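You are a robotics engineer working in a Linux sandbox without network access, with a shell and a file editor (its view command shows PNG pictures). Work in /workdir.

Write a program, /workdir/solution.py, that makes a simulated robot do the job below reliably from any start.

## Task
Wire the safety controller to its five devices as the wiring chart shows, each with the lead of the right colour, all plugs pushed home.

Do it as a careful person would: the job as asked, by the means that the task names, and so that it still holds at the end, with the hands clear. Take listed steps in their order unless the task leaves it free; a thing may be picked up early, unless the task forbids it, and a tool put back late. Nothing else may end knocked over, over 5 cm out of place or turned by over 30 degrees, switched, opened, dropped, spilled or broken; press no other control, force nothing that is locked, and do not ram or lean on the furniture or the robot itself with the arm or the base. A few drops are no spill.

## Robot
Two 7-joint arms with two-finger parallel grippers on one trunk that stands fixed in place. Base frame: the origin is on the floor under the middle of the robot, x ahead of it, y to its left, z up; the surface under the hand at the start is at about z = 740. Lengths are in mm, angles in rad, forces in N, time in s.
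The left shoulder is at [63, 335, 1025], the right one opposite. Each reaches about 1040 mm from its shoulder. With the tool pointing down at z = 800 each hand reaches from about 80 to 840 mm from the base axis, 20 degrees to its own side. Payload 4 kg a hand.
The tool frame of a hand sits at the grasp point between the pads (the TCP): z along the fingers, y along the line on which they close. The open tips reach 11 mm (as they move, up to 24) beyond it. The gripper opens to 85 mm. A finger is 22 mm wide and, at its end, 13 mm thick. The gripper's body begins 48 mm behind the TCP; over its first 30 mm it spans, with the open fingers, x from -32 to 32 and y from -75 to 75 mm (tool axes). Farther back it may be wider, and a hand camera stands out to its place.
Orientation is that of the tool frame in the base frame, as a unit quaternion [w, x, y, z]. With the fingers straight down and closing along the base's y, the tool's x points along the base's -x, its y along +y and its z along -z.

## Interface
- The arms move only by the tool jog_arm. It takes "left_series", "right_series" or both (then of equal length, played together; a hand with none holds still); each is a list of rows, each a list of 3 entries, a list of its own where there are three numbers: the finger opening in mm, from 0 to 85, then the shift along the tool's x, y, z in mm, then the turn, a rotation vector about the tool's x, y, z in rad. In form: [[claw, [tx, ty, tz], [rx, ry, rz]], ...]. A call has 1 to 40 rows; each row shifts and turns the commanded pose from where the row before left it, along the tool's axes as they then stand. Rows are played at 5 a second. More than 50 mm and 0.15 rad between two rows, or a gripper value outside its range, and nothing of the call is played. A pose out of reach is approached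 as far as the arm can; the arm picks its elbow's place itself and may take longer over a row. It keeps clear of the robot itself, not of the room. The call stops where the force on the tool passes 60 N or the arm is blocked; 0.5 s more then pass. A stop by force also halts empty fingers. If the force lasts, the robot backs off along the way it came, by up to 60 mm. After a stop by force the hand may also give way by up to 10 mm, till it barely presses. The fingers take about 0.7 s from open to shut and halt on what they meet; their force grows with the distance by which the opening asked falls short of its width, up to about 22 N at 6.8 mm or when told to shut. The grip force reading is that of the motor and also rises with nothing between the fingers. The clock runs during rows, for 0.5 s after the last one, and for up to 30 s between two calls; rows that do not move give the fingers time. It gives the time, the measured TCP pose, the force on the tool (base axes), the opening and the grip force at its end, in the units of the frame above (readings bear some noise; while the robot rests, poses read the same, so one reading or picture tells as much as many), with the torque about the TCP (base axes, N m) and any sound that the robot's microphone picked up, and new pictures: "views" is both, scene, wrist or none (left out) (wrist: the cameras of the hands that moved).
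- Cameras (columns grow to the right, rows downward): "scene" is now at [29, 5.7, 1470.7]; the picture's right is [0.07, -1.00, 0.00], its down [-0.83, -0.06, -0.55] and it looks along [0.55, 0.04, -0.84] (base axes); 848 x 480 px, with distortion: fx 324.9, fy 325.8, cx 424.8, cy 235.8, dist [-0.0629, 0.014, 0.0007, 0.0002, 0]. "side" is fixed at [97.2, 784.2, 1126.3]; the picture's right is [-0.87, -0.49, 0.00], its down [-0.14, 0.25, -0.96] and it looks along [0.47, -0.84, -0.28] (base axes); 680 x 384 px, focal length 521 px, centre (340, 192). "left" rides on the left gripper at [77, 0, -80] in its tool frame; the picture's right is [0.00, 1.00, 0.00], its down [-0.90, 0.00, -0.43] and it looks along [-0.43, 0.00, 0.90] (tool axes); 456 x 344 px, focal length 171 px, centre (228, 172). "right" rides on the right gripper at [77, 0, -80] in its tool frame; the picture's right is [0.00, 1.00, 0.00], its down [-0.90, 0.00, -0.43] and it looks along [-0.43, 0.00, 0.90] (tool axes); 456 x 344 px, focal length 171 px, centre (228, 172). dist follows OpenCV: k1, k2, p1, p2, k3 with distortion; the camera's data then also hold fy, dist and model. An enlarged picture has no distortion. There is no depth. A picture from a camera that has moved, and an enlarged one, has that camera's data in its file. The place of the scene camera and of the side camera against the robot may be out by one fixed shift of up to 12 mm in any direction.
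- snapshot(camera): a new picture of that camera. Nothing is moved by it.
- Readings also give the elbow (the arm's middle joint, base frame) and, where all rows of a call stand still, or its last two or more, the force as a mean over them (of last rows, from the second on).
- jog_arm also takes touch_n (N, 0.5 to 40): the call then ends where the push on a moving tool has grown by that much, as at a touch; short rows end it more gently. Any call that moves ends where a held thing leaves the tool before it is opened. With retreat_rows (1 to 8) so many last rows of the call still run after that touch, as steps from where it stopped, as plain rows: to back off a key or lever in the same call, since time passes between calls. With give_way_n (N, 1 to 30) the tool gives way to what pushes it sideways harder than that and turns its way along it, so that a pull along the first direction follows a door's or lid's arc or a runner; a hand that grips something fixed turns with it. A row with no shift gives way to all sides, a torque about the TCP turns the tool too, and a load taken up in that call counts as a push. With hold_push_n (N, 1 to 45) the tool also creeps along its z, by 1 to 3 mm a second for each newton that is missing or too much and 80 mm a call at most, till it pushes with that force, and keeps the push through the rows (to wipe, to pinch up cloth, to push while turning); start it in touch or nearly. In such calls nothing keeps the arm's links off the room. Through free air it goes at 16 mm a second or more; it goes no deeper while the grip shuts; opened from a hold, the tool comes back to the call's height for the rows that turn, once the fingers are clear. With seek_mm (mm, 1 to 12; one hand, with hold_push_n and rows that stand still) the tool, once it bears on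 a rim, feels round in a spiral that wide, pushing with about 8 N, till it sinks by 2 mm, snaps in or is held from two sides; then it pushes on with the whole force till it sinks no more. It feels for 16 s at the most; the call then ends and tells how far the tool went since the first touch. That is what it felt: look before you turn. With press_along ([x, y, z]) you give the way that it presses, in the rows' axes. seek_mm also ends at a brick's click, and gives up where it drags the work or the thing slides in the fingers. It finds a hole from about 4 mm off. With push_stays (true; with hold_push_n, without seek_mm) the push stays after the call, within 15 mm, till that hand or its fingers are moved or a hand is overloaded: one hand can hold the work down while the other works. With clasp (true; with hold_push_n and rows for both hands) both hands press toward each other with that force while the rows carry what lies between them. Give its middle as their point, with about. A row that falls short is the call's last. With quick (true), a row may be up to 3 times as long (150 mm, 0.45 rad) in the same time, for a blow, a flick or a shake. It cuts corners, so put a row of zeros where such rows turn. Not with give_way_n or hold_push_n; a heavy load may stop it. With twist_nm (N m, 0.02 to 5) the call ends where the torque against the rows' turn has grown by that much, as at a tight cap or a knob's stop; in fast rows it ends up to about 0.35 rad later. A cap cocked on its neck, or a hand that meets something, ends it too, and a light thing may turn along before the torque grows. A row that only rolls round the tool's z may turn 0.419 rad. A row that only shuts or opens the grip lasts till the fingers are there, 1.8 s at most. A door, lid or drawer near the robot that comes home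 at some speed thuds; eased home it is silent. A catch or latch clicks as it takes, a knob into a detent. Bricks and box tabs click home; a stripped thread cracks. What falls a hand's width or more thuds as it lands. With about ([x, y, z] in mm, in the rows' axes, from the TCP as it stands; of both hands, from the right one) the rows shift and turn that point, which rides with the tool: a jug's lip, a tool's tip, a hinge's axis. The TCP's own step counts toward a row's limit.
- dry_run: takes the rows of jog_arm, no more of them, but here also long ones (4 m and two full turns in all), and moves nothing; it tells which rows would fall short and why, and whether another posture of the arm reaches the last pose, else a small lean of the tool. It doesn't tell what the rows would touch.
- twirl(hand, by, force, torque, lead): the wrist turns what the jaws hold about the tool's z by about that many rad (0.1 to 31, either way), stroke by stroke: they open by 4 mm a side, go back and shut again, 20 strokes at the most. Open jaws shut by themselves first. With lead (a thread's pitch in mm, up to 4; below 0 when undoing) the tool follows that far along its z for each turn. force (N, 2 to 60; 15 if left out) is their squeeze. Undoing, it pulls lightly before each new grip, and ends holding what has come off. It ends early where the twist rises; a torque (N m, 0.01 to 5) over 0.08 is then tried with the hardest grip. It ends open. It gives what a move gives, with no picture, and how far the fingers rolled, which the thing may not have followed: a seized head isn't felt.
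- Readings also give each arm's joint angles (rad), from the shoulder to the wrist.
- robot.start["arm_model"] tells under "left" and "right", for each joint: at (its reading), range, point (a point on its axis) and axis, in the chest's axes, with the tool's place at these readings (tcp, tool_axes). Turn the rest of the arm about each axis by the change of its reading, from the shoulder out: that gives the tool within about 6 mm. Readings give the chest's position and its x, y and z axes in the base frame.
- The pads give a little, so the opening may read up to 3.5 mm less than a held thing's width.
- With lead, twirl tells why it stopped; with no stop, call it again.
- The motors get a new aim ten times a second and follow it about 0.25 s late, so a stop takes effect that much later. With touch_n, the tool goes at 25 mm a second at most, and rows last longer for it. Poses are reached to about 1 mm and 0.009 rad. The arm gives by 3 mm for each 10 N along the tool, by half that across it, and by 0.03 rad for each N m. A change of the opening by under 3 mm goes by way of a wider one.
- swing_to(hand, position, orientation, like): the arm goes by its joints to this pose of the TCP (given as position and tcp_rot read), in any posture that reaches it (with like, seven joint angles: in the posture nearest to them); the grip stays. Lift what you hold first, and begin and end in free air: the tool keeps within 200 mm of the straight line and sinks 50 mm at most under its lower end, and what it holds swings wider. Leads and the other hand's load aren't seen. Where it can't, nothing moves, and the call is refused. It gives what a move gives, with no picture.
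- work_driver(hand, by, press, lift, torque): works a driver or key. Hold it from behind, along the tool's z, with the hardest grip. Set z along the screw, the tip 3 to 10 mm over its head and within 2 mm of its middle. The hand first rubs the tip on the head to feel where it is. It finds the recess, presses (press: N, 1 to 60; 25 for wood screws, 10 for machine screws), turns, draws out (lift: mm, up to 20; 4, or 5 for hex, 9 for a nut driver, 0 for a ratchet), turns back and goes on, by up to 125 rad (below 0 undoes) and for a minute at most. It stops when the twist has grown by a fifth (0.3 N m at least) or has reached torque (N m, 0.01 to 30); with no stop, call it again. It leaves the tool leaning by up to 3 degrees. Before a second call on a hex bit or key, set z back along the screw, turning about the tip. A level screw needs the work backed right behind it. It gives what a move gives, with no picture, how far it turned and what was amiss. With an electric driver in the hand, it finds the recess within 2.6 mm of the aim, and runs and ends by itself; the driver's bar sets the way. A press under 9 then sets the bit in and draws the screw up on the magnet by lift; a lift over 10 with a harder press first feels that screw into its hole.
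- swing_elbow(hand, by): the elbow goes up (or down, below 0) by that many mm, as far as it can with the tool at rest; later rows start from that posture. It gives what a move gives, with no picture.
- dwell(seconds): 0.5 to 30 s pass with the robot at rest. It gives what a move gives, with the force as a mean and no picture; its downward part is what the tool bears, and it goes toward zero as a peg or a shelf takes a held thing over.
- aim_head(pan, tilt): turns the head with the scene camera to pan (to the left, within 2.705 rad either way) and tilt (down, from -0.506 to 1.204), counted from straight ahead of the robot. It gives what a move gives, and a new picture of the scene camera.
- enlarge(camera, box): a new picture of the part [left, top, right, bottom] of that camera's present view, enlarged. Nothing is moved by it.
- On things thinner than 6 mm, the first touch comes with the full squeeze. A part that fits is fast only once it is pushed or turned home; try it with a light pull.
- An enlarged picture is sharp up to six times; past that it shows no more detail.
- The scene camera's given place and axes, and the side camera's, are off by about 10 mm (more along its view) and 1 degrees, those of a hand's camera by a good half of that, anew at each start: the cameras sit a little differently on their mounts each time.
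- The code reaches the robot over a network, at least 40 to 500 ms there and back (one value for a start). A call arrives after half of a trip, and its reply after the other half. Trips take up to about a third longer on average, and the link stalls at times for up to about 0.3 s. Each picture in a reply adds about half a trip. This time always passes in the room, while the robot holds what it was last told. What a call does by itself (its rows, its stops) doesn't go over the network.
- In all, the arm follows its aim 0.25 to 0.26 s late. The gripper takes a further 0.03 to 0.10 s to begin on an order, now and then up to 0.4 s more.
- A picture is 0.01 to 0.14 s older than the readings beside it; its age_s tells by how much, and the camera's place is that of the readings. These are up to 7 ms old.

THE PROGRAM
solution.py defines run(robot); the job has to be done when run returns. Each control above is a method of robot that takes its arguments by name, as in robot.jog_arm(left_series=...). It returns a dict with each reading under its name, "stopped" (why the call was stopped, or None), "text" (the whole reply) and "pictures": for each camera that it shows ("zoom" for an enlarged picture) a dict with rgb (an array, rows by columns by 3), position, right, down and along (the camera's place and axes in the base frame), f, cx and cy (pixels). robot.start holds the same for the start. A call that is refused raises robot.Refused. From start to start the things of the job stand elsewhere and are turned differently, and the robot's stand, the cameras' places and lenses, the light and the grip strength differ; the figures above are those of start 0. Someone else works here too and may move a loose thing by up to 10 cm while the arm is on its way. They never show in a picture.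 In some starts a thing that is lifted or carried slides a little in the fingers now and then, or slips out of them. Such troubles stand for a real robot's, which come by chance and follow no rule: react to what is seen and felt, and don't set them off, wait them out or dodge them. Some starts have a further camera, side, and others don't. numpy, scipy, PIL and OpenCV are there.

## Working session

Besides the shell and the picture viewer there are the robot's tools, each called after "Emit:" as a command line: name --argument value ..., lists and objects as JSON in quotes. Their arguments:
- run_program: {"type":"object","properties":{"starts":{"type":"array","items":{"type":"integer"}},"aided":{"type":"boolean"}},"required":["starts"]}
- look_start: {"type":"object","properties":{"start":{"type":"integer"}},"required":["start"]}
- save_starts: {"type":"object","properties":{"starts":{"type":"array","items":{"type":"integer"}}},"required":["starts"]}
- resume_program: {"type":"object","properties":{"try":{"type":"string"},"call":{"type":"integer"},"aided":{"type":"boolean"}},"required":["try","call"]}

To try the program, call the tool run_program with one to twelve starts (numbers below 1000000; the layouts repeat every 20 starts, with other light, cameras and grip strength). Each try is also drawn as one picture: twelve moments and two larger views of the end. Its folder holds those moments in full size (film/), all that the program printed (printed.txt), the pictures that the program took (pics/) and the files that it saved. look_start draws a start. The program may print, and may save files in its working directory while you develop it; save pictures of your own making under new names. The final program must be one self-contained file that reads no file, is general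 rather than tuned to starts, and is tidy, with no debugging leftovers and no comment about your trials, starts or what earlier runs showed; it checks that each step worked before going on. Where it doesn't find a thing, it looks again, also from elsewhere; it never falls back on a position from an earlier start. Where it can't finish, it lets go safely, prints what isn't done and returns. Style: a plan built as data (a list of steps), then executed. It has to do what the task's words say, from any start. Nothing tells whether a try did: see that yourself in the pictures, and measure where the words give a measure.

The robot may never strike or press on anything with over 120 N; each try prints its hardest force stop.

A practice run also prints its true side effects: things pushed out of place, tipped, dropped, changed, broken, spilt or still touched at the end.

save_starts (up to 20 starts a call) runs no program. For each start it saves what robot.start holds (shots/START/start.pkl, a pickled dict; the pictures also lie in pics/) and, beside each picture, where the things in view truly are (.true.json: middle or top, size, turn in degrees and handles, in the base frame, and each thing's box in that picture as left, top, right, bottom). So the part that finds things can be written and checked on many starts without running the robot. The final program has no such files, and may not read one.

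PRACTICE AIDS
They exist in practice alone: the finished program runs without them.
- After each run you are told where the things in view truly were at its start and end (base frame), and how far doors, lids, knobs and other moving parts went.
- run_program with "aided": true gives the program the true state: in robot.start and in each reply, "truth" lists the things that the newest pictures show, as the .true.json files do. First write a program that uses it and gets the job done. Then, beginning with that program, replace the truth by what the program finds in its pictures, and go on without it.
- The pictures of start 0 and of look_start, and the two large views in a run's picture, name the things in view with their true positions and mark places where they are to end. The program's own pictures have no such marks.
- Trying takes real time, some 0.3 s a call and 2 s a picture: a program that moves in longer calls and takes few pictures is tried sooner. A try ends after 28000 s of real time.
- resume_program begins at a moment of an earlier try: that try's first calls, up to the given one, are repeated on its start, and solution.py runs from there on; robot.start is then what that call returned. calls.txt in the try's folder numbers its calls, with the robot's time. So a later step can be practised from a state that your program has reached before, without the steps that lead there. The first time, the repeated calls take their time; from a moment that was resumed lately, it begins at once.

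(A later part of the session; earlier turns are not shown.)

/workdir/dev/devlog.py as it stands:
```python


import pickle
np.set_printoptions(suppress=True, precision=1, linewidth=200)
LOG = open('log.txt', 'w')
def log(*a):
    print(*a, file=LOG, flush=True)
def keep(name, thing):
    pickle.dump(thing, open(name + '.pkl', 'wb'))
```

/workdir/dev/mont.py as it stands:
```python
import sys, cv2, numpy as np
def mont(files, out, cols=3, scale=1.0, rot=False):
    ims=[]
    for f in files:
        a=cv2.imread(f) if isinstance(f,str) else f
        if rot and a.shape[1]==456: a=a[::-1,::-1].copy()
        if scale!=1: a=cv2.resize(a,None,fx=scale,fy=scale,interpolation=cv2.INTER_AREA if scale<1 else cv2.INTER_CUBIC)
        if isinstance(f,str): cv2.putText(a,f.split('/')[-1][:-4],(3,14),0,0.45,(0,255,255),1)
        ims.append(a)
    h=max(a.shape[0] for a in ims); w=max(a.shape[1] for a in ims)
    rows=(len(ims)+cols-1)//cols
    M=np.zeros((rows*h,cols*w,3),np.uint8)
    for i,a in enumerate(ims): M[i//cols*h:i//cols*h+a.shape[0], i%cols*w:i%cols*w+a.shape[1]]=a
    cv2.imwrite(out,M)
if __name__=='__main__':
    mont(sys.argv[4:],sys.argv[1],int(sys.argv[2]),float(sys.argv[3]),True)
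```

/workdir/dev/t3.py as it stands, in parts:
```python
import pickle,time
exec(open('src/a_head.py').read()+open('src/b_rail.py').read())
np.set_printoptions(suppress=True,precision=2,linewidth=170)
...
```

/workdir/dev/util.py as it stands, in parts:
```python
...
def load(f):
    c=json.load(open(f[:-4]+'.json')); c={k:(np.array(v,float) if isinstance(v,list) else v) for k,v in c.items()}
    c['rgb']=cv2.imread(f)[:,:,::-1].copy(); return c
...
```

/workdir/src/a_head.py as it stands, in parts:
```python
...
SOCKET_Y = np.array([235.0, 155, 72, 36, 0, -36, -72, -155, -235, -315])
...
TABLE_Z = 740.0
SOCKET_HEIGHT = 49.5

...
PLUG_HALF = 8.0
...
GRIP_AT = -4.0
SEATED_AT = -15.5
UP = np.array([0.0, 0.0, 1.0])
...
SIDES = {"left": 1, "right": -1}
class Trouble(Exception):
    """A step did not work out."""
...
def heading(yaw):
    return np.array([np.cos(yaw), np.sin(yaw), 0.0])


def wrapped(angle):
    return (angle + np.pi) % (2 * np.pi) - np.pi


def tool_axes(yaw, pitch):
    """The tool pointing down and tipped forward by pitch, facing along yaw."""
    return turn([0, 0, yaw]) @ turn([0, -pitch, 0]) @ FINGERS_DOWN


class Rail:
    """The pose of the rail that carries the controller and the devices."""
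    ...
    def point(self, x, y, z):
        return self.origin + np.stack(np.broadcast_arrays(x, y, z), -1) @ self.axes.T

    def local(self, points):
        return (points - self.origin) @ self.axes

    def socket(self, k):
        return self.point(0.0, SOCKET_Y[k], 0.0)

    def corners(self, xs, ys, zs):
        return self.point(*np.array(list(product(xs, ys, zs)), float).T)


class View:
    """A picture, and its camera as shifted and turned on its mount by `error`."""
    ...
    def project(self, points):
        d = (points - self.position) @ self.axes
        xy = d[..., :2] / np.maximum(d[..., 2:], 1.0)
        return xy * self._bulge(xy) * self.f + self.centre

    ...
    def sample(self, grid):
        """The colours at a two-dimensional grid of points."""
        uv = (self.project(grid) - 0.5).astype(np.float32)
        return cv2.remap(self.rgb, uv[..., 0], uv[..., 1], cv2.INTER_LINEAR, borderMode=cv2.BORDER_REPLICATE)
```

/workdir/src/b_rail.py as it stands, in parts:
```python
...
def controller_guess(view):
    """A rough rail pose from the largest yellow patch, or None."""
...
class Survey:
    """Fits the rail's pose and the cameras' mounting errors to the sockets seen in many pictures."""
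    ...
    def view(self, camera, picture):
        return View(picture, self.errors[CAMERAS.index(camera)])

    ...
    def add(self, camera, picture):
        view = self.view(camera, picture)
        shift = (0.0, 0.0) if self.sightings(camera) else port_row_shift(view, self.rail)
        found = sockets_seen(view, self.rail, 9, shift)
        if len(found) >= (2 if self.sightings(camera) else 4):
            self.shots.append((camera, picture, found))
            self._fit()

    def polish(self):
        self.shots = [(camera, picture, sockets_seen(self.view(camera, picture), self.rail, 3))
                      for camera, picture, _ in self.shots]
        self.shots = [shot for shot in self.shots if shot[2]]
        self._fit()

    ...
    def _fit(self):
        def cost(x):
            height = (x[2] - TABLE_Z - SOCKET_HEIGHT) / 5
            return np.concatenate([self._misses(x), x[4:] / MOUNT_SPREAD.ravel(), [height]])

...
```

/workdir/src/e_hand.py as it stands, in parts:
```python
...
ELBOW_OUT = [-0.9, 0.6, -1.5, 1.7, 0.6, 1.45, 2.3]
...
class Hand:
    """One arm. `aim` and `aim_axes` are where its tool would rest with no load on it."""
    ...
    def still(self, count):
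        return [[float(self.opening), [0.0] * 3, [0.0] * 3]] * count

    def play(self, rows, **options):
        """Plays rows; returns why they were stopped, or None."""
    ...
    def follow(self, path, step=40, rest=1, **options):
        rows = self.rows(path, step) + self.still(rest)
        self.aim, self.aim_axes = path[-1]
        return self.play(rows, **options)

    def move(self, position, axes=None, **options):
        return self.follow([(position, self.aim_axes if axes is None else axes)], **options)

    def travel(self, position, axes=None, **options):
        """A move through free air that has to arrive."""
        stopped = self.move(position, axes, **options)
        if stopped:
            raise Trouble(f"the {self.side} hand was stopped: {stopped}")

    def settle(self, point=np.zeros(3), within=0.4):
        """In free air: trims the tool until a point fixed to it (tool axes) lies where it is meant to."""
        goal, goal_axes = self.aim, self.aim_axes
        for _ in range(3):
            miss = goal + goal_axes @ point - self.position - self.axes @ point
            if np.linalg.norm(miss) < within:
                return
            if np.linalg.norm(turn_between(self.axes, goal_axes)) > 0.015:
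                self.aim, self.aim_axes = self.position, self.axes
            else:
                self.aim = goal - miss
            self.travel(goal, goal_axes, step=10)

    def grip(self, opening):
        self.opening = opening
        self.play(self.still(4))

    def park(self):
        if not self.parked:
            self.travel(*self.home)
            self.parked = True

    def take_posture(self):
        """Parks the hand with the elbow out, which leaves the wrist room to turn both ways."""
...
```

View /workdir/start0/pics/000_scene.png

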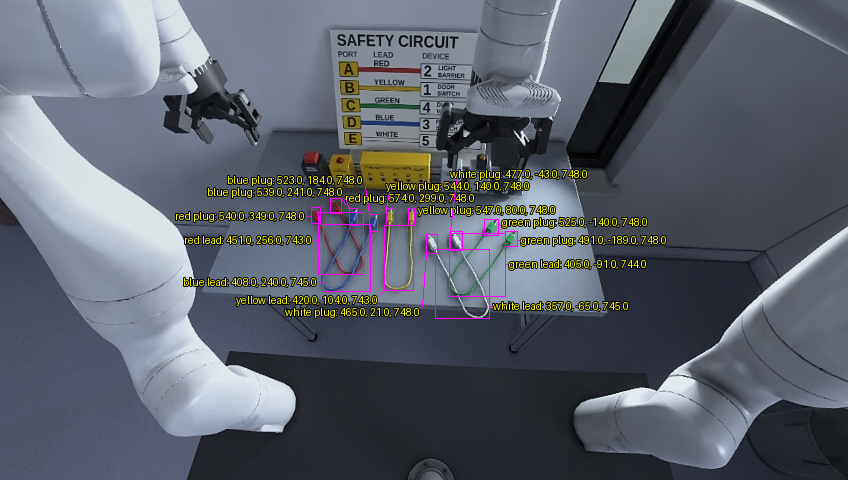

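```bash
cd /workdir && ls runs runs/006_start0 runs/006_start9 runs/005_start0 shots/0 v | head -150; cat shots/0/pics/*scene*.true.json 2>/dev/null | head -80
```

```text
runs:
002_start3
003_start0
004_start0
005_start0
005_start15
005_start6
005_start8
006_start0
006_start9
007_start9
008_start9

runs/005_start0:
calls.txt
data.pkl
film
film.png
pics
printed.txt
solution.py

runs/006_start0:
calls.txt
film
film.png
held01.pkl
held02.pkl
held03.pkl
held04.pkl
held05.pkl
held08.pkl
log.txt
near01.pkl
near02.pkl
near03.pkl
near04.pkl
near05.pkl
near06.pkl
near07.pkl
near08.pkl
over00.pkl
over01.pkl
over02.pkl
over03.pkl
over04.pkl
over05.pkl
over06.pkl
over07.pkl
pics
printed.txt
solution.py
survey.pkl

runs/006_start9:
calls.txt
film
film.png
held01.pkl
held02.pkl
held03.pkl
held04.pkl
held05.pkl
held06.pkl
held07.pkl
held10.pkl
log.txt
near01.pkl
near02.pkl
near03.pkl
near04.pkl
near05.pkl
near06.pkl
near07.pkl
near08.pkl
near09.pkl
near10.pkl
over00.pkl
over01.pkl
over02.pkl
over03.pkl
over04.pkl
over05.pkl
over06.pkl
over07.pkl
over08.pkl
over09.pkl
over10.pkl
pics
printed.txt
solution.py
survey.pkl

shots/0:
pics
start.pkl

v:
006_start0.png
006_start9.png
a.png
b.png
ov0.png
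ov1.png
ov2.png
ov3.png
{"time_s": 0.0, "things": [{"name": "red lead", "centre": [451.0, 256.0, 743.0], "corners": [[372.0, 236.0, 742.0], [392.0, 196.0, 742.0], [553.0, 284.0, 748.0], [518.0, 335.0, 748.0]], "top_z": 748.0, "box": [318, 212, 363, 274]}, {"name": "red plug", "centre": [540.0, 349.0, 748.0], "size": [16.0, 16.0, 56.0], "yaw": -57.0, "tilt": 90, "foot_top_z": [740.0, 756.0], "box": [311, 207, 320, 223]}, {"name": "red plug", "centre": [574.0, 299.0, 748.0], "size": [16.0, 16.0, 56.0], "yaw": -55.0, "tilt": 90, "foot_top_z": [740.0, 756.0], "box": [330, 198, 341, 213]}, {"name": "yellow lead", "centre": [420.0, 104.0, 743.0], "corners": [[343.0, 126.0, 742.0], [346.0, 76.0, 742.0], [521.0, 79.0, 748.0], [518.0, 139.0, 748.0]], "top_z": 748.0, "box": [384, 225, 413, 290]}, {"name": "yellow plug", "centre": [544.0, 140.0, 748.0], "size": [16.0, 16.0, 56.0], "yaw": -87.0, "tilt": 90, "foot_top_z": [740.0, 756.0], "box": [386, 208, 393, 225]}, {"name": "yellow plug", "centre": [547.0, 80.0, 748.0], "size": [16.0, 16.0, 56.0], "yaw": -87.0, "tilt": 90, "foot_top_z": [740.0, 756.0], "box": [408, 208, 414, 225]}, {"name": "green lead", "centre": [405.0, -91.0, 744.0], "corners": [[326.0, -57.0, 748.0], [469.0, -174.0, 748.0], [504.0, -125.0, 748.0], [350.0, -30.0, 744.0]], "top_z": 748.0, "box": [449, 233, 505, 296]}, {"name": "green plug", "centre": [525.0, -140.0, 748.0], "size": [16.0, 16.0, 56.0], "yaw": -125.0, "tilt": 90, "foot_top_z": [740.0, 756.0], "box": [484, 219, 498, 235]}, {"name": "green plug", "centre": [491.0, -189.0, 748.0], "size": [16.0, 16.0, 56.0], "yaw": -124.0, "tilt": 90, "foot_top_z": [740.0, 756.0], "box": [505, 231, 517, 246]}, {"name": "blue lead", "centre": [408.0, 240.0, 745.0], "corners": [[331.0, 237.0, 743.0], [498.0, 189.0, 748.0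], [514.0, 245.0, 748.0], [333.0, 280.0, 742.0]], "top_z": 748.0, "box": [323, 224, 370, 291]}, {"name": "blue plug", "centre": [539.0, 241.0, 748.0], "size": [16.0, 16.0, 56.0], "yaw": -98.0, "tilt": 90, "foot_top_z": [740.0, 756.0], "box": [349, 208, 357, 225]}, {"name": "blue plug", "centre": [523.0, 184.0, 748.0], "size": [16.0, 16.0, 56.0], "yaw": -101.0, "tilt": 90, "foot_top_z": [740.0, 756.0], "box": [369, 214, 377, 231]}, {"name": "white lead", "centre": [357.0, -65.0, 745.0], "corners": [[276.0, -84.0, 741.0], [295.0, -119.0, 742.0], [453.0, -54.0, 748.0], [442.0, 9.0, 748.0]], "top_z": 748.0, "box": [435, 249, 489, 318]}, {"name": "white plug", "centre": [465.0, 21.0, 748.0], "size": [16.0, 16.0, 56.0], "yaw": -64.0, "tilt": 90, "foot_top_z": [740.0, 756.0], "box": [426, 234, 437, 253]}, {"name": "white plug", "centre": [477.0, -43.0, 748.0], "size": [16.0, 16.0, 56.0], "yaw": -65.0, "tilt": 90, "foot_top_z": [740.0, 756.0], "box": [450, 231, 462, 250]}]}
```

```bash
cd /workdir && cat > dev/base.py <<'E'
import sys, pickle, glob, time
sys.path.insert(0,'/workdir/dev')
from mont import mont
for f in ('a_head','b_rail'):
    exec(open(f'/workdir/src/{f}.py').read())
np.set_printoptions(suppress=True, precision=1, linewidth=200)
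def ld(f): return pickle.load(open(f,'rb'))
def bgr(a): return np.ascontiguousarray(a[:,:,::-1])
E
sed -i 's/SOCKET_HEIGHT = 49.5/SOCKET_HEIGHT = 50.0/' src/a_head.py
cat > dev/t4.py <<'E'
exec(open('/workdir/dev/base.py').read())
for r in ('006_start0','006_start9'):
    s=ld(f'runs/{r}/survey.pkl'); rail=Rail(s['pose']); print(rail.pose, s['errors'])
    ims=[]
    for f in sorted(glob.glob(f'runs/{r}/over*.pkl'))[:8]:
        d=ld(f)
        xs=np.arange(20,-360,-1.); ys=np.arange(400,-460,-1.)
        Y,X=np.meshgrid(ys,xs); G=rail.point(X,Y,-42.)
        vs=[View(p,s['errors'][0]) for p in d['pics']]
        im=np.where((Y>-30)[...,None],vs[0].sample(G),vs[1].sample(G))
        ims.append(bgr(im))
    mont(ims,f'v/{r}.png',2)
E
python dev/t4.py
```

```text
[642.4 130.6 790.    0. ] [[ -7.    3.2 -10.7  -0.    0.    0. ]
 [  5.8  -2.7  -8.5   0.   -0.    0. ]
 [  1.3  -1.6  -5.4   0.   -0.   -0. ]]
[592.1  30.1 788.7  -0. ] [[-7.8  2.8  1.4 -0.  -0.  -0. ]
 [ 0.  -4.3 -5.3  0.   0.  -0. ]
 [-2.4 -2.4  0.3  0.  -0.   0. ]]
```

View /workdir/v/006_start9.png

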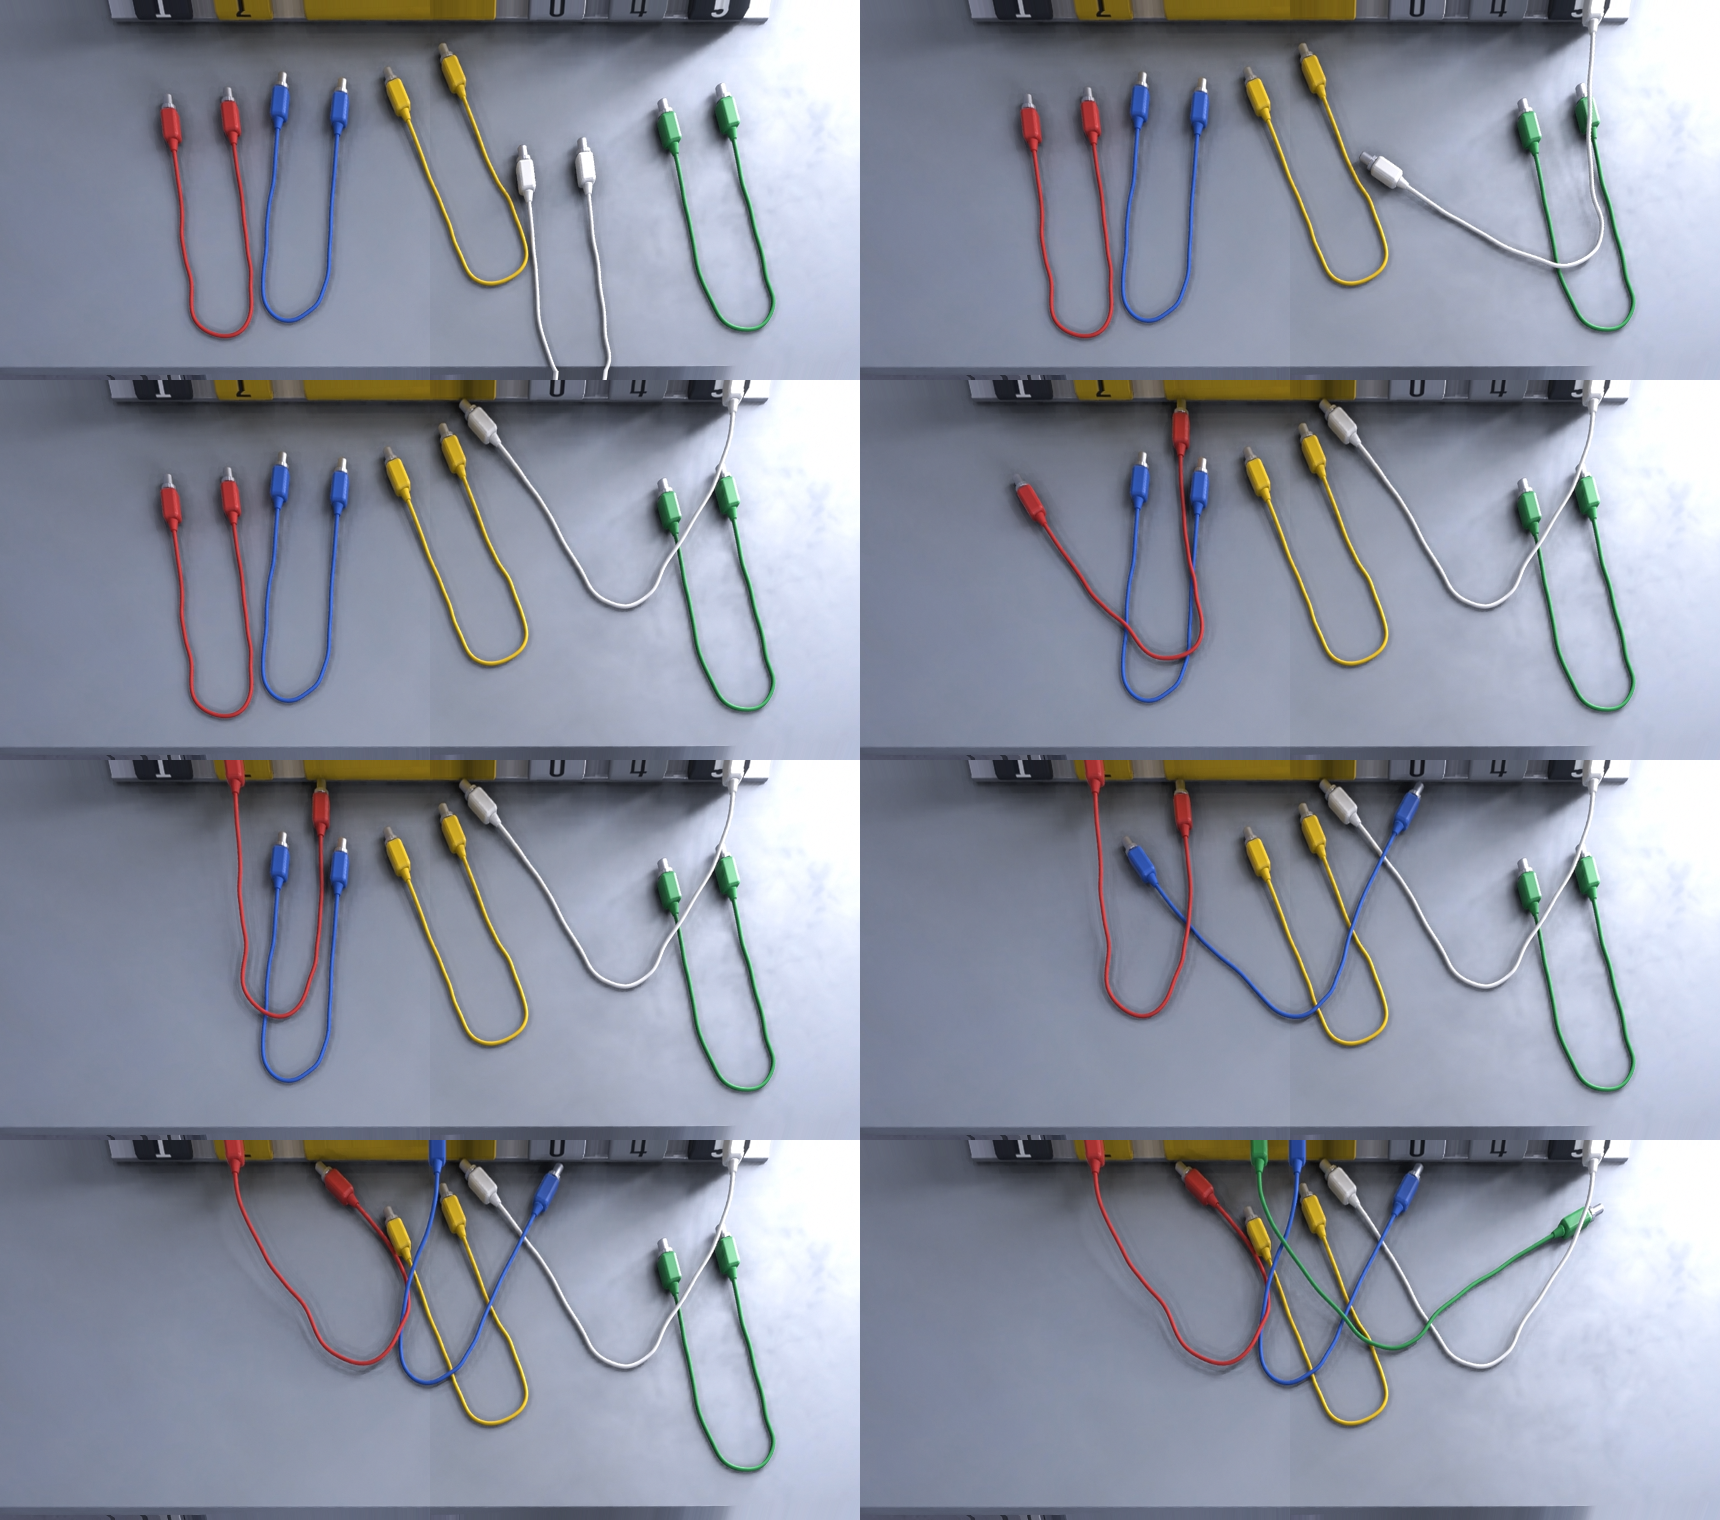

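```bash
cd /workdir && python - <<'E'
s=open('src/e_hand.py').read()
a=s.index('    def settle'); b=s.index('    def grip')
s=s[:a]+s[b:]
open('src/e_hand.py','w').write(s)
s=open('src/b_rail.py').read()
s=s.replace("height = (x[2] - TABLE_Z - SOCKET_HEIGHT) / 5","height = (x[2] - TABLE_Z - SOCKET_HEIGHT) / 1.0")
open('src/b_rail.py','w').write(s)
E
cat > dev/aided2.py <<'E'


def enlarged(robot, camera, view, points):
    uv = view.project(points)
    box = np.concatenate([np.clip(uv.min(0), 0, view.size - 20), np.clip(uv.max(0), 20, view.size)])
    return robot.enlarge(camera=camera, box=[int(v) for v in box.round()])

def grasp_pose(point, yaw, pitch, gap=1.5):
    axes = tool_axes(yaw, pitch)
    reach = 24.0 - (PLUG_HALF - gap - 11 * np.sin(pitch)) / np.cos(pitch)
    return point - reach * axes[:, 2], axes, reach

def free(h, *a, **k):
    for _ in range(3):
        st = h.move(*a, **k)
        if not st: return
        log('   free move stopped', st)
    raise Trouble(st)

def sync(h):
    position, axes = h.home
    free(h, position, axes, rest=0)
    t = h.reply['clock']; before = h.position - position
    orientation = np.roll(Rotation.from_matrix(axes).as_quat(), 1)
    h.reply = h.robot.swing_to(hand=h.side, position=position.tolist(), orientation=orientation.tolist(), like=ELBOW_OUT)
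    h.aim, h.aim_axes = position, axes; h.parked = True
    log('  sync', round(h.reply['clock'] - t, 2), before, h.position - position)

def run(robot):
    hands = {s: Hand(robot, s) for s in SIDES}
    for h in hands.values(): h.take_posture()
    full = robot.aim_head(pan=0.0, tilt=0.9)['pictures']['scene']
    rail = controller_guess(View(full)); survey = Survey(rail)
    pic = enlarged(robot, 'scene', View(full), rail.corners([0, 50], [-380, 300], [-50, 90]))['pictures']['zoom']
    survey.add('scene', pic)
    for s, sg in SIDES.items():
        h = hands[s]; y0 = 50 if sg > 0 else -110
        for (dx, dy, dz, yaw, pit) in [(-140, 40 * sg, 130, 0, 0.55), (-90, y0 + 20 * sg, 75, -0.6 * sg, 0.45), (-90, y0 - 50 * sg, 75, 0.5 * sg, 0.45), (-110, y0, 40, 0, 0.8), (-60, y0 + 40 * sg, 60, 0, 0.2)]:
            h.travel(survey.rail.point(dx, dy, dz), tool_axes(yaw, pit), rest=2, views='wrist')
            survey.add(s, h.reply['pictures'][s])
        h.park()
    survey.polish(); rail = survey.rail
    log('rail', rail.pose * [1, 1, 1, 57.3], survey.errors * [1, 1, 1, 57.3, 57.3, 57.3], survey.misfit, [''.join(map(str, f)) for _, _, f in survey.shots])
    fv = survey.view('scene', full)
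    chart = enlarged(robot, 'scene', fv, np.array([rail.point(x, y, z) for y in (-270, 190) for x, z in ((70, 20), (250, 310))]))['pictures']['zoom']
    keep('survey', dict(full=full, chart=chart, shots=survey.shots, errors=survey.errors, pose=rail.pose))
    n = 0; done = []
    X = rail.axes[:, 0]
    def overview():
        nonlocal n
        for h in hands.values():
            if not h.parked: sync(h)
        r = [enlarged(robot, 'scene', fv, np.concatenate([rail.corners([-340, 10], ys, [-50]), rail.corners([0], ys, [35])])) for ys in ([-60, 400], [-460, 0])]
        truth = {(t['name'], tuple(t['centre'])): t for x in r for t in x['truth'] if 'plug' in t['name']}
        keep(f'over{n:02d}', dict(pics=[x['pictures']['zoom'] for x in r], truth=list(truth.values()))); n += 1
        return list(truth.values())
    leads = dict(white=(6, 9), red=(1, 2), blue=(5, 7), green=(4, 8), yellow=(0, 3))
    def curve(ks):
        a, b = SOCKET_Y[list(ks)]; t = np.linspace(0, 1, 60)[:, None]
        for d in np.arange(350, 50, -5):
            P = np.array([[-43, a], [-43 - d, a], [-43 - d, b], [-43, b]])
            c = (1-t)**3*P[0] + 3*t*(1-t)**2*P[1] + 3*t*t*(1-t)*P[2] + t**3*P[3]
            if np.linalg.norm(np.diff(c, axis=0), axis=1).sum() < 430: return c
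    truth = overview()
    def cover(a, b):
        ps = [rail.local(np.array(t['centre']))[:2] for t in truth if t['name'].startswith(b)]
        return sum(np.exp(-(np.linalg.norm(curve(leads[a]) - p, axis=1).min() / 28) ** 2) for p in ps)
    C = {(a, b): cover(a, b) for a in leads for b in leads if a != b}
    order = min(permutations(leads), key=lambda o: sum(C[a, b] for i, a in enumerate(o) for b in o[i + 1:]))
    log('order', order, sum(C[a, b] for i, a in enumerate(order) for b in order[i + 1:]))
    for colour in order:
        todo = list(leads[colour])
        for attempt in range(3):
            if not todo: break
            plugs = sorted([t for t in truth if t['name'].startswith(colour) and rail.local(np.array(t['centre']))[2] < -12], key=lambda t: -t['centre'][1])
            if not plugs: break
            if len(todo) == 2 and len(plugs) == 2:
                i = 0 if np.mean([rail.socket(k)[1] for k in todo]) > np.mean([t['centre'][1] for t in plugs]) else 1
            else: i = 0
            t, k = plugs[i], todo[i]
            c = np.array(t['centre']); yaw = wrapped(np.radians(t['yaw'] + 90))
            log('==', colour, k, rail.local(c), t['yaw'] + 90, t['tilt'])
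            side = 'left' if c[1] + rail.socket(k)[1] > 0 else 'right'
            if abs(yaw) > 0.9: side = 'left' if yaw < 0 else 'right'
            h = hands[side]
            try:
                pitch = 0.25
                p, R, reach = grasp_pose(c + GRIP_AT * heading(yaw), yaw, pitch)
                h.opening = 0
                free(h, p + 75 * UP, R, views='wrist', rest=2)
                z = robot.enlarge(camera=h.side, box=[114, 70, 342, 242])
                keep(f'near{n:02d}', dict(side=h.side, pics=[h.reply['pictures'][h.side], z['pictures']['zoom']], truth=z['truth'], target=t))
                again = [u for u in z['truth'] if u['name'] == t['name'] and np.linalg.norm(np.array(u['centre']) - c) < 3]
                if not again: log('  MOVED'); truth = overview(); continue
                lc = rail.local(c)
                if -lc[0] < 15 + 32 * abs(np.cos(yaw)) + 60 * abs(np.sin(yaw)) - 17 * np.cos(yaw): log('  too near'); truth = overview(); break
                st = h.move(p + 17 * UP, step=6, touch_n=5)
                if st: log('  early touch', h.position - p)
                h.grip(26)
                st = h.move(p, step=4, touch_n=6)
                if st: log('  touch', h.position - p)
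                h.grip(0)
                if not 14.5 < h.width < 17.5: raise Trouble(f'width {h.width}')
                off = h.axes.T @ (c + GRIP_AT * heading(yaw) - h.position); off[1] = 0
                Rs = tool_axes(rail.yaw, pitch)
                S = rail.point(SEATED_AT + GRIP_AT, SOCKET_Y[k], 0) - Rs @ off
                high = p[2] + (120 if len(todo) == 2 else 160)
                p0 = h.aim
                st = h.follow([(p0 + 50 * UP, R), (np.append(p0[:2] - 20 * X[:2], high), R)], step=20)
                if st: raise Trouble(st)
                z0 = robot.enlarge(camera=h.side, box=[183, 185, 273, 255])
                st = h.follow([(np.append((S - 45 * X)[:2], high), Rs), (S - 22 * X + 30 * UP, Rs)], step=25)
                if st: raise Trouble(st)
                st = h.move(S - 17 * X, step=6, touch_n=8)
                if st: raise Trouble(st)
                z1 = robot.enlarge(camera=h.side, box=[183, 185, 273, 255])
                keep(f'held{n:02d}', dict(side=h.side, pics=[z0['pictures']['zoom'], z1['pictures']['zoom']], truth=[z0['truth'], z1['truth']], target=t, k=k, S=S, pos=h.position, axes=h.axes))
                log('  pre', h.position - S, [(rail.local(np.array(t['centre'])) - [0, SOCKET_Y[k], 0], t['yaw'] + 90, t['tilt']) for t in z1['truth'] if t['name'] == colour + ' plug' and np.linalg.norm(np.array(t['centre']) - S) < 50])
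                h.play(h.still(2), hold_push_n=16, seek_mm=5, press_along=(Rs.T @ X).tolist())
                h.aim, h.aim_axes = h.position, h.axes
                snap = 'snap' in h.reply['text']
                log('  depth', rail.local(h.position) - rail.local(S), snap, [l for l in h.reply['text'].split('\n') if 'since' in l])
                if not snap:
                    h.move(h.aim - 30 * X + 30 * UP, step=15)
                    h.follow([(np.append(p0[:2], p0[2] + 90), R), (p0 + 15 * UP, R)], step=25)
                    h.move(p0 + UP, step=4, touch_n=6)
                    raise Trouble('no snap')
                h.grip(22)
                todo.remove(k)
                free(h, h.aim - 60 * h.aim_axes[:, 2], step=15, rest=0)
            except Trouble as e:
                log('  trouble', e); print(colour, k, str(e)[:60])
                h.grip(26); h.move(h.aim + 80 * UP)
            truth = overview()
    seated = [t for t in truth if abs(rail.local(np.array(t['centre']))[2]) < 3]
    print('seated', len(seated), 'clock', hands['left'].reply['clock'])
E
cat > build.sh <<'E'
#!/bin/bash
cd /workdir; cat src/a_head.py dev/devlog.py src/b_rail.py src/e_hand.py $1 > solution.py; python -m py_compile solution.py
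E
chmod +x build.sh; ./build.sh dev/aided2.py
```

```text
(no output)
```

Emit:
run_program --starts '[0,1,2,3,4,5,9,10,18,7]' --aided true

```text
start 0: the program ran to its end; ended at 428 s after 222 calls; force stops 0; side effects: none; picture: runs/009_start0/film.png
truly, at the start (base frame, mm): red lead middle [451.0, 256.0, 743.0]; red plug middle [540.0, 349.0, 748.0], turned -57.0 degrees; red plug middle [574.0, 299.0, 748.0], turned -55.0 degrees; yellow lead middle [420.0, 104.0, 743.0]; yellow plug middle [544.0, 140.0, 748.0], turned -87.0 degrees; yellow plug middle [547.0, 80.0, 748.0], turned -87.0 degrees; green lead middle [405.0, -91.0, 744.0]; green plug middle [525.0, -140.0, 748.0], turned -125.0 degrees; green plug middle [491.0, -189.0, 748.0], turned -124.0 degrees; blue lead middle [408.0, 240.0, 745.0]; blue plug middle [539.0, 241.0, 748.0], turned -98.0 degrees; blue plug middle [523.0, 184.0, 748.0], turned -101.0 degrees; white lead middle [357.0, -65.0, 745.0]; white plug middle [465.0, 21.0, 748.0], turned -64.0 degrees; white plug middle [477.0, -43.0, 748.0], turned -65.0 degrees
truly, at the end (base frame, mm): red lead middle [504.0, 245.0, 766.0]; red plug middle [627.0, 285.0, 791.0], turned -90.0 degrees; red plug middle [627.0, 202.0, 791.0], turned -90.0 degrees; yellow lead middle [511.0, 266.0, 770.0]; yellow plug middle [627.0, 365.0, 791.0], turned -90.0 degrees; yellow plug middle [627.0, 166.0, 791.0], turned -90.0 degrees; green lead middle [453.0, -31.0, 744.0]; green plug middle [535.0, -128.0, 748.0], turned -151.0 degrees; green plug middle [515.0, -141.0, 748.0], turned -139.0 degrees; blue lead middle [504.0, 37.0, 771.0]; blue plug middle [627.0, 94.0, 790.0], turned -90.0 degrees; blue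 plug middle [627.0, -25.0, 791.0], turned -90.0 degrees; white lead middle [520.0, -68.0, 766.0]; white plug middle [627.0, 58.0, 791.0], turned -89.0 degrees; white plug middle [627.0, -185.0, 790.0], turned -90.0 degrees
white 6 no snap
green 4 width 0.0
green 4 width 0.1
green 4 width 0.1
seated 8 clock 427.9

start 1: the program ran to its end; ended at 440 s after 201 calls; force stops 0; side effects: none; picture: runs/009_start1/film.png
truly, at the start (base frame, mm): red lead middle [341.0, 176.0, 744.0]; red plug middle [455.0, 244.0, 748.0], turned -68.0 degrees; red plug middle [469.0, 182.0, 748.0], turned -75.0 degrees; yellow lead middle [372.0, 18.0, 743.0]; yellow plug middle [504.0, 13.0, 748.0], turned -103.0 degrees; yellow plug middle [483.0, -42.0, 748.0], turned -106.0 degrees; green lead middle [345.0, -271.0, 743.0]; green plug middle [458.0, -209.0, 748.0], turned -75.0 degrees; green plug middle [474.0, -267.0, 748.0], turned -75.0 degrees; blue lead middle [331.0, 104.0, 745.0]; blue plug middle [473.0, 122.0, 748.0], turned -89.0 degrees; blue plug middle [437.0, 79.0, 748.0], turned -80.0 degrees; white lead middle [355.0, -132.0, 743.0]; white plug middle [479.0, -92.0, 748.0], turned -85.0 degrees; white plug middle [484.0, -151.0, 748.0], turned -85.0 degrees; wiring chart middle [756.0, -10.0, 913.0], turned -90.0 degrees
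truly, at the end (base frame, mm): red lead middle [474.0, 98.0, 766.0]; red plug middle [577.0, 185.0, 790.0], turned -90.0 degrees; red plug middle [577.0, 102.0, 790.0], turned -90.0 degrees; yellow lead middle [484.0, 60.0, 760.0]; yellow plug middle [566.0, -40.0, 748.0], turned -135.0 degrees; yellow plug middle [512.0, -61.0, 748.0], turned -156.0 degrees; green lead middle [540.0, -155.0, 790.0]; green plug middle [575.0, 27.0, 790.0], turned -82.0 degrees; green plug middle [577.0, -206.0, 790.0], turned -88.0 degrees; blue lead middle [475.0, -30.0, 780.0]; blue plug middle [577.0, -6.0, 789.0], turned -90.0 degrees; blue plug middle [577.0, -125.0, 790.0], turned -91.0 degrees; white lead middle [475.0, -166.0, 769.0]; white plug middle [570.0, -26.0, 762.0], turned -44.0 degrees; white plug middle [577.0, -283.0, 790.0], turned -95.0 degrees
yellow 0 no snap
white 6 no snap
seated 7 clock 351.4

start 2: the program ran to its end; ended at 462 s after 210 calls; force stops 0; side effects: none; picture: runs/009_start2/film.png
truly, at the start (base frame, mm): red lead middle [421.0, 196.0, 743.0]; red plug middle [550.0, 189.0, 748.0], turned -107.0 degrees; red plug middle [533.0, 131.0, 748.0], turned -107.0 degrees; yellow lead middle [442.0, -91.0, 743.0]; yellow plug middle [557.0, -32.0, 748.0], turned -76.0 degrees; yellow plug middle [572.0, -90.0, 748.0], turned -76.0 degrees; green lead middle [464.0, -404.0, 743.0]; green plug middle [555.0, -312.0, 748.0], turned -58.0 degrees; green plug middle [587.0, -363.0, 748.0], turned -58.0 degrees; blue lead middle [456.0, 2.0, 743.0]; blue plug middle [563.0, 75.0, 748.0], turned -69.0 degrees; blue plug middle [585.0, 19.0, 748.0], turned -69.0 degrees; white lead middle [499.0, -177.0, 743.0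]; white plug middle [621.0, -131.0, 748.0], turned -83.0 degrees; white plug middle [628.0, -191.0, 748.0], turned -83.0 degrees; wiring chart middle [856.0, -60.0, 913.0], turned -90.0 degrees
truly, at the end (base frame, mm): red lead middle [553.0, 96.0, 767.0]; red plug middle [677.0, 135.0, 791.0], turned -90.0 degrees; red plug middle [677.0, 52.0, 791.0], turned -90.0 degrees; yellow lead middle [538.0, 126.0, 755.0]; yellow plug middle [677.0, 215.0, 790.0], turned -90.0 degrees; yellow plug middle [582.0, -49.0, 750.0], turned -153.0 degrees; green lead middle [533.0, -126.0, 757.0]; green plug middle [677.0, -20.0, 791.0], turned -90.0 degrees; green plug middle [524.0, -326.0, 749.0], turned 176.0 degrees; blue lead middle [559.0, -104.0, 768.0]; blue plug middle [674.0, -56.0, 789.0], turned -89.0 degrees; blue plug middle [677.0, -174.0, 791.0], turned -92.0 degrees; white lead middle [547.0, -251.0, 752.0]; white plug middle [638.0, -121.0, 748.0], turned -58.0 degrees; white plug middle [677.0, -335.0, 791.0], turned -90.0 degrees
yellow 3 width 2.6
yellow 3 no snap
green 8 width 0.0
green 8 width 0.0
seated 7 clock 414.4

start 3: the program ran to its end; ended at 644 s after 294 calls; force stops 0; side effects: none; picture: runs/009_start3/film.png
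truly, at the start (base frame, mm): red lead middle [502.0, 347.0, 743.0]; red plug middle [629.0, 372.0, 748.0], turned -93.0 degrees; red plug middle [627.0, 312.0, 748.0], turned -93.0 degrees; yellow lead middle [486.0, 86.0, 743.0]; yellow plug middle [614.0, 81.0, 748.0], turned -107.0 degrees; yellow plug middle [600.0, 22.0, 748.0], turned -110.0 degrees; green lead middle [366.0, -97.0, 741.0]; green plug middle [496.0, -91.0, 748.0], turned -101.0 degrees; green plug middle [484.0, -150.0, 748.0], turned -101.0 degrees; blue lead middle [505.0, 169.0, 743.0]; blue plug middle [631.0, 206.0, 748.0], turned -85.0 degrees; blue plug middle [631.0, 146.0, 748.0], turned -87.0 degrees; white lead middle [503.0, -109.0, 744.0]; white plug middle [631.0, -108.0, 748.0], turned -99.0 degrees; white plug middle [621.0, -168.0, 748.0], turned -99.0 degrees
truly, at the end (base frame, mm): red lead middle [552.0, 209.0, 754.0]; red plug middle [633.0, 366.0, 748.0], turned -41.0 degrees; red plug middle [677.0, 116.0, 791.0], turned -89.0 degrees; yellow lead middle [507.0, 92.0, 743.0]; yellow plug middle [644.0, 65.0, 748.0], turned -108.0 degrees; yellow plug middle [604.0, 30.0, 748.0], turned -107.0 degrees; green lead middle [564.0, -82.0, 766.0]; green plug middle [677.0, 44.0, 790.0], turned -90.0 degrees; green plug middle [554.0, -224.0, 748.0], turned 79.0 degrees; blue lead middle [532.0, 85.0, 746.0]; blue plug middle [616.0, 179.0, 748.0], turned -53.0 degrees; blue plug middle [642.0, 151.0, 748.0], turned -57.0 degrees; white lead middle [512.0, -105.0, 749.0]; white plug middle [644.0, -119.0, 748.0], turned -94.0 degrees; white plug middle [618.0, -157.0, 750.0], turned -120.0 degrees
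yellow 0 no snap
yellow 0 no snap
yellow 0 no snap
green 8 no snap
green 8 no snap
white 9 no snap
white 9 no snap
white 9 no snap
blue 7 no snap
blue 7 no snap
blue 7 no snap
seated 2 clock 643.9

start 4: the program ran to its end; ended at 476 s after 228 calls; force stops 0; side effects: none; picture: runs/009_start4/film.png
truly, at the start (base frame, mm): red lead middle [493.0, 304.0, 743.0]; red plug middle [610.0, 361.0, 748.0], turned -78.0 degrees; red plug middle [623.0, 302.0, 748.0], turned -78.0 degrees; yellow lead middle [466.0, -10.0, 743.0]; yellow plug middle [558.0, 80.0, 748.0], turned -59.0 degrees; yellow plug middle [589.0, 29.0, 748.0], turned -59.0 degrees; green lead middle [446.0, -224.0, 744.0]; green plug middle [571.0, -193.0, 748.0], turned -90.0 degrees; green plug middle [573.0, -252.0, 748.0], turned -89.0 degrees; blue lead middle [435.0, 149.0, 743.0]; blue plug middle [558.0, 190.0, 748.0], turned -85.0 degrees; blue plug middle [563.0, 130.0, 748.0], turned -85.0 degrees; white lead middle [490.0, -158.0, 744.0]; white plug middle [591.0, -76.0, 748.0], turned -64.0 degrees; white plug middle [617.0, -131.0, 748.0], turned -64.0 degrees
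truly, at the end (base frame, mm): red lead middle [555.0, 197.0, 764.0]; red plug middle [677.0, 235.0, 790.0], turned -90.0 degrees; red plug middle [677.0, 152.0, 790.0], turned -90.0 degrees; yellow lead middle [562.0, 216.0, 768.0]; yellow plug middle [677.0, 315.0, 791.0], turned -89.0 degrees; yellow plug middle [677.0, 116.0, 791.0], turned -90.0 degrees; green lead middle [558.0, -62.0, 757.0]; green plug middle [676.0, 79.0, 789.0], turned -88.0 degrees; green plug middle [579.0, -262.0, 748.0], turned -168.0 degrees; blue lead middle [600.0, 47.0, 776.0]; blue plug middle [677.0, 44.0, 790.0], turned -90.0 degrees; blue plug middle [677.0, -75.0, 790.0], turned -90.0 degrees; white lead middle [571.0, -100.0, 766.0]; white plug middle [677.0, 8.0, 790.0], turned -90.0 degrees; white plug middle [677.0, -235.0, 790.0], turned -91.0 degrees
yellow 3 no snap
green 8 width 0.4
green 8 width 0.2
seated 9 clock 475.6

start 5: the program ran to its end; ended at 667 s after 267 calls; force stops 0; side effects: none; picture: runs/009_start5/film.png
truly, at the start (base frame, mm): red lead middle [400.0, 156.0, 743.0]; red plug middle [529.0, 177.0, 748.0], turned -94.0 degrees; red plug middle [524.0, 117.0, 748.0], turned -94.0 degrees; yellow lead middle [371.0, -85.0, 744.0]; yellow plug middle [502.0, -88.0, 748.0], turned -106.0 degrees; yellow plug middle [485.0, -147.0, 748.0], turned -101.0 degrees; green lead middle [269.0, -308.0, 742.0]; green plug middle [398.0, -292.0, 748.0], turned -96.0 degrees; green plug middle [391.0, -352.0, 748.0], turned -96.0 degrees; blue lead middle [330.0, -54.0, 743.0]; blue plug middle [421.0, 20.0, 748.0], turned -79.0 degrees; blue plug middle [472.0, -39.0, 748.0], turned -70.0 degrees; white lead middle [411.0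, -229.0, 743.0]; white plug middle [537.0, -197.0, 748.0], turned -89.0 degrees; white plug middle [538.0, -257.0, 748.0], turned -89.0 degrees; wiring chart middle [756.0, -110.0, 913.0], turned -90.0 degrees
truly, at the end (base frame, mm): red lead middle [415.0, 165.0, 743.0]; red plug middle [534.0, 174.0, 748.0], turned -96.0 degrees; red plug middle [547.0, 138.0, 748.0], turned -96.0 degrees; yellow lead middle [417.0, -77.0, 744.0]; yellow plug middle [549.0, -107.0, 748.0], turned -116.0 degrees; yellow plug middle [519.0, -135.0, 748.0], turned -97.0 degrees; green lead middle [428.0, -136.0, 756.0]; green plug middle [577.0, -34.0, 790.0], turned -90.0 degrees; green plug middle [420.0, -334.0, 749.0], turned -171.0 degrees; blue lead middle [428.0, 3.0, 745.0]; blue plug middle [535.0, 64.0, 748.0], turned -68.0 degrees; blue plug middle [523.0, 85.0, 748.0], turned -54.0 degrees; white lead middle [448.0, -167.0, 754.0]; white plug middle [577.0, -106.0, 790.0], turned -89.0 degrees; white plug middle [558.0, -262.0, 748.0], turned -106.0 degrees
red 2 no snap
red 2 no snap
red 2 no snap
yellow 0 no snap
yellow 0 no snap
yellow 0 no snap
blue 7 width 0.1
blue 7 width 0.0
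blue 7 no snap
green 8 no snap
green 8 width 0.3
seated 2 clock 666.3

start 9: the program ran to its end; ended at 437 s after 189 calls; force stops 0; side effects: none; picture: runs/009_start9/film.png
truly, at the start (base frame, mm): red lead middle [367.0, 216.0, 743.0]; red plug middle [490.0, 260.0, 748.0], turned -84.0 degrees; red plug middle [496.0, 200.0, 748.0], turned -84.0 degrees; yellow lead middle [414.0, -43.0, 743.0]; yellow plug middle [518.0, 33.0, 748.0], turned -67.0 degrees; yellow plug middle [541.0, -22.0, 748.0], turned -67.0 degrees; green lead middle [371.0, -299.0, 743.0]; green plug middle [486.0, -238.0, 748.0], turned -76.0 degrees; green plug middle [501.0, -296.0, 748.0], turned -76.0 degrees; blue lead middle [383.0, 133.0, 743.0]; blue plug middle [512.0, 150.0, 748.0], turned -96.0 degrees; blue plug middle [506.0, 91.0, 748.0], turned -96.0 degrees; white lead middle [317.0, -141.0, 743.0]; white plug middle [439.0, -95.0, 748.0], turned -83.0 degrees; white plug middle [446.0, -154.0, 748.0], turned -83.0 degrees; wiring chart middle [755.0, -24.0, 913.0], turned -91.0 degrees
truly, at the end (base frame, mm): red lead middle [454.0, 146.0, 766.0]; red plug middle [577.0, 185.0, 791.0], turned -90.0 degrees; red plug middle [577.0, 102.0, 791.0], turned -90.0 degrees; yellow lead middle [461.0, 149.0, 760.0]; yellow plug middle [577.0, 265.0, 790.0], turned -90.0 degrees; yellow plug middle [546.0, -14.0, 748.0], turned -139.0 degrees; green lead middle [467.0, -87.0, 770.0]; green plug middle [577.0, 30.0, 790.0], turned -90.0 degrees; green plug middle [577.0, -205.0, 791.0], turned -90.0 degrees; blue lead middle [455.0, -63.0, 765.0]; blue plug middle [577.0, -6.0, 790.0], turned -91.0 degrees; blue plug middle [577.0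, -125.0, 791.0], turned -90.0 degrees; white lead middle [469.0, -173.0, 769.0]; white plug middle [577.0, -43.0, 790.0], turned -88.0 degrees; white plug middle [576.0, -285.0, 790.0], turned -90.0 degrees
seated 9 clock 435.6

start 10: the program ran to its end; ended at 351 s after 168 calls; force stops 0; side effects: none; picture: runs/009_start10/film.png
truly, at the start (base frame, mm): red lead middle [389.0, 357.0, 743.0]; red plug middle [513.0, 397.0, 748.0], turned -85.0 degrees; red plug middle [518.0, 337.0, 748.0], turned -85.0 degrees; yellow lead middle [415.0, 86.0, 744.0]; yellow plug middle [544.0, 103.0, 748.0], turned -95.0 degrees; yellow plug middle [537.0, 44.0, 748.0], turned -96.0 degrees; green lead middle [394.0, -164.0, 743.0]; green plug middle [522.0, -141.0, 748.0], turned -93.0 degrees; green plug middle [519.0, -201.0, 748.0], turned -93.0 degrees; blue lead middle [418.0, 163.0, 743.0]; blue plug middle [509.0, 255.0, 748.0], turned -58.0 degrees; blue plug middle [542.0, 205.0, 748.0], turned -59.0 degrees; white lead middle [332.0, 68.0, 745.0]; white plug middle [459.0, 93.0, 748.0], turned -92.0 degrees; white plug middle [458.0, 32.0, 748.0], turned -93.0 degrees; wiring chart middle [756.0, 108.0, 913.0], turned -91.0 degrees
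truly, at the end (base frame, mm): red lead middle [455.0, 254.0, 766.0]; red plug middle [577.0, 285.0, 790.0], turned -90.0 degrees; red plug middle [577.0, 202.0, 791.0], turned -91.0 degrees; yellow lead middle [447.0, 270.0, 756.0]; yellow plug middle [577.0, 365.0, 790.0], turned -90.0 degrees; yellow plug middle [511.0, 103.0, 748.0], turned -153.0 degrees; green lead middle [482.0, -15.0, 757.0]; green plug middle [577.0, 130.0, 791.0], turned -90.0 degrees; green plug middle [537.0, -211.0, 748.0], turned -162.0 degrees; blue lead middle [418.0, 164.0, 743.0]; blue plug middle [509.0, 255.0, 748.0], turned -58.0 degrees; blue plug middle [542.0, 205.0, 748.0], turned -60.0 degrees; white lead middle [470.0, -54.0, 764.0]; white plug middle [577.0, 58.0, 790.0], turned -90.0 degrees; white plug middle [577.0, -185.0, 790.0], turned -90.0 degrees
white 6 no snap
seated 6 clock 350.2

start 18: the program ran to its end; ended at 359 s after 189 calls; force stops 0; side effects: none; picture: runs/009_start18/film.png
truly, at the start (base frame, mm): red lead middle [364.0, 313.0, 743.0]; red plug middle [493.0, 328.0, 748.0], turned -97.0 degrees; red plug middle [486.0, 268.0, 748.0], turned -97.0 degrees; yellow lead middle [288.0, 19.0, 743.0]; yellow plug middle [401.0, 81.0, 748.0], turned -75.0 degrees; yellow plug middle [417.0, 24.0, 748.0], turned -75.0 degrees; green lead middle [328.0, -206.0, 743.0]; green plug middle [457.0, -219.0, 748.0], turned -109.0 degrees; green plug middle [437.0, -275.0, 748.0], turned -109.0 degrees; blue lead middle [342.0, 198.0, 743.0]; blue plug middle [471.0, 186.0, 748.0], turned -109.0 degrees; blue plug middle [452.0, 129.0, 748.0], turned -109.0 degrees; white lead middle [346.0, -83.0, 743.0]; white plug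 middle [476.0, -75.0, 748.0], turned -100.0 degrees; white plug middle [466.0, -134.0, 748.0], turned -100.0 degrees; wiring chart middle [713.0, 46.0, 913.0], turned -90.0 degrees
truly, at the end (base frame, mm): red lead middle [396.0, 217.0, 754.0]; red plug middle [500.0, 326.0, 748.0], turned -66.0 degrees; red plug middle [527.0, 152.0, 791.0], turned -90.0 degrees; yellow lead middle [412.0, 214.0, 766.0]; yellow plug middle [527.0, 315.0, 791.0], turned -90.0 degrees; yellow plug middle [527.0, 116.0, 791.0], turned -90.0 degrees; green lead middle [417.0, -36.0, 767.0]; green plug middle [527.0, 80.0, 791.0], turned -90.0 degrees; green plug middle [527.0, -154.0, 791.0], turned -91.0 degrees; blue lead middle [397.0, 48.0, 754.0]; blue plug middle [415.0, 250.0, 748.0], turned -14.0 degrees; blue plug middle [527.0, -75.0, 791.0], turned -90.0 degrees; white lead middle [420.0, -113.0, 762.0]; white plug middle [527.0, 8.0, 790.0], turned -90.0 degrees; white plug middle [527.0, -235.0, 789.0], turned -90.0 degrees
green 4 width 0.1
seated 8 clock 358.2

start 7: the program ran to its end; ended at 507 s after 213 calls; force stops 0; side effects: none; picture: runs/009_start7/film.png
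truly, at the start (base frame, mm): red lead middle [334.0, 223.0, 743.0]; red plug middle [453.0, 277.0, 748.0], turned -79.0 degrees; red plug middle [464.0, 218.0, 748.0], turned -79.0 degrees; yellow lead middle [374.0, -50.0, 743.0]; yellow plug middle [491.0, 6.0, 748.0], turned -78.0 degrees; yellow plug middle [504.0, -53.0, 748.0], turned -78.0 degrees; green lead middle [286.0, -265.0, 743.0]; green plug middle [405.0, -207.0, 748.0], turned -78.0 degrees; green plug middle [413.0, -271.0, 748.0], turned -73.0 degrees; blue lead middle [390.0, 55.0, 743.0]; blue plug middle [507.0, 110.0, 748.0], turned -78.0 degrees; blue plug middle [520.0, 51.0, 748.0], turned -78.0 degrees; white lead middle [414.0, -257.0, 743.0]; white plug middle [507.0, -167.0, 748.0], turned -59.0 degrees; white plug middle [538.0, -219.0, 748.0], turned -60.0 degrees; wiring chart middle [756.0, 17.0, 913.0], turned -91.0 degrees
truly, at the end (base frame, mm): red lead middle [454.0, 145.0, 765.0]; red plug middle [577.0, 185.0, 790.0], turned -90.0 degrees; red plug middle [577.0, 102.0, 790.0], turned -90.0 degrees; yellow lead middle [462.0, 160.0, 769.0]; yellow plug middle [577.0, 265.0, 790.0], turned -90.0 degrees; yellow plug middle [577.0, 66.0, 791.0], turned -90.0 degrees; green lead middle [417.0, 34.0, 758.0]; green plug middle [576.0, 30.0, 790.0], turned -90.0 degrees; green plug middle [406.0, -116.0, 749.0], turned -169.0 degrees; blue lead middle [487.0, -5.0, 774.0]; blue plug middle [576.0, -6.0, 790.0], turned -90.0 degrees; blue plug middle [577.0, -125.0, 790.0], turned -91.0 degrees; white lead middle [450.0, -109.0, 753.0]; white plug middle [577.0, -42.0, 790.0], turned -90.0 degrees; white plug middle [553.0, -223.0, 748.0], turned -121.0 degrees
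green 8 no snap
green 8 no snap
seated 8 clock 458.2
```

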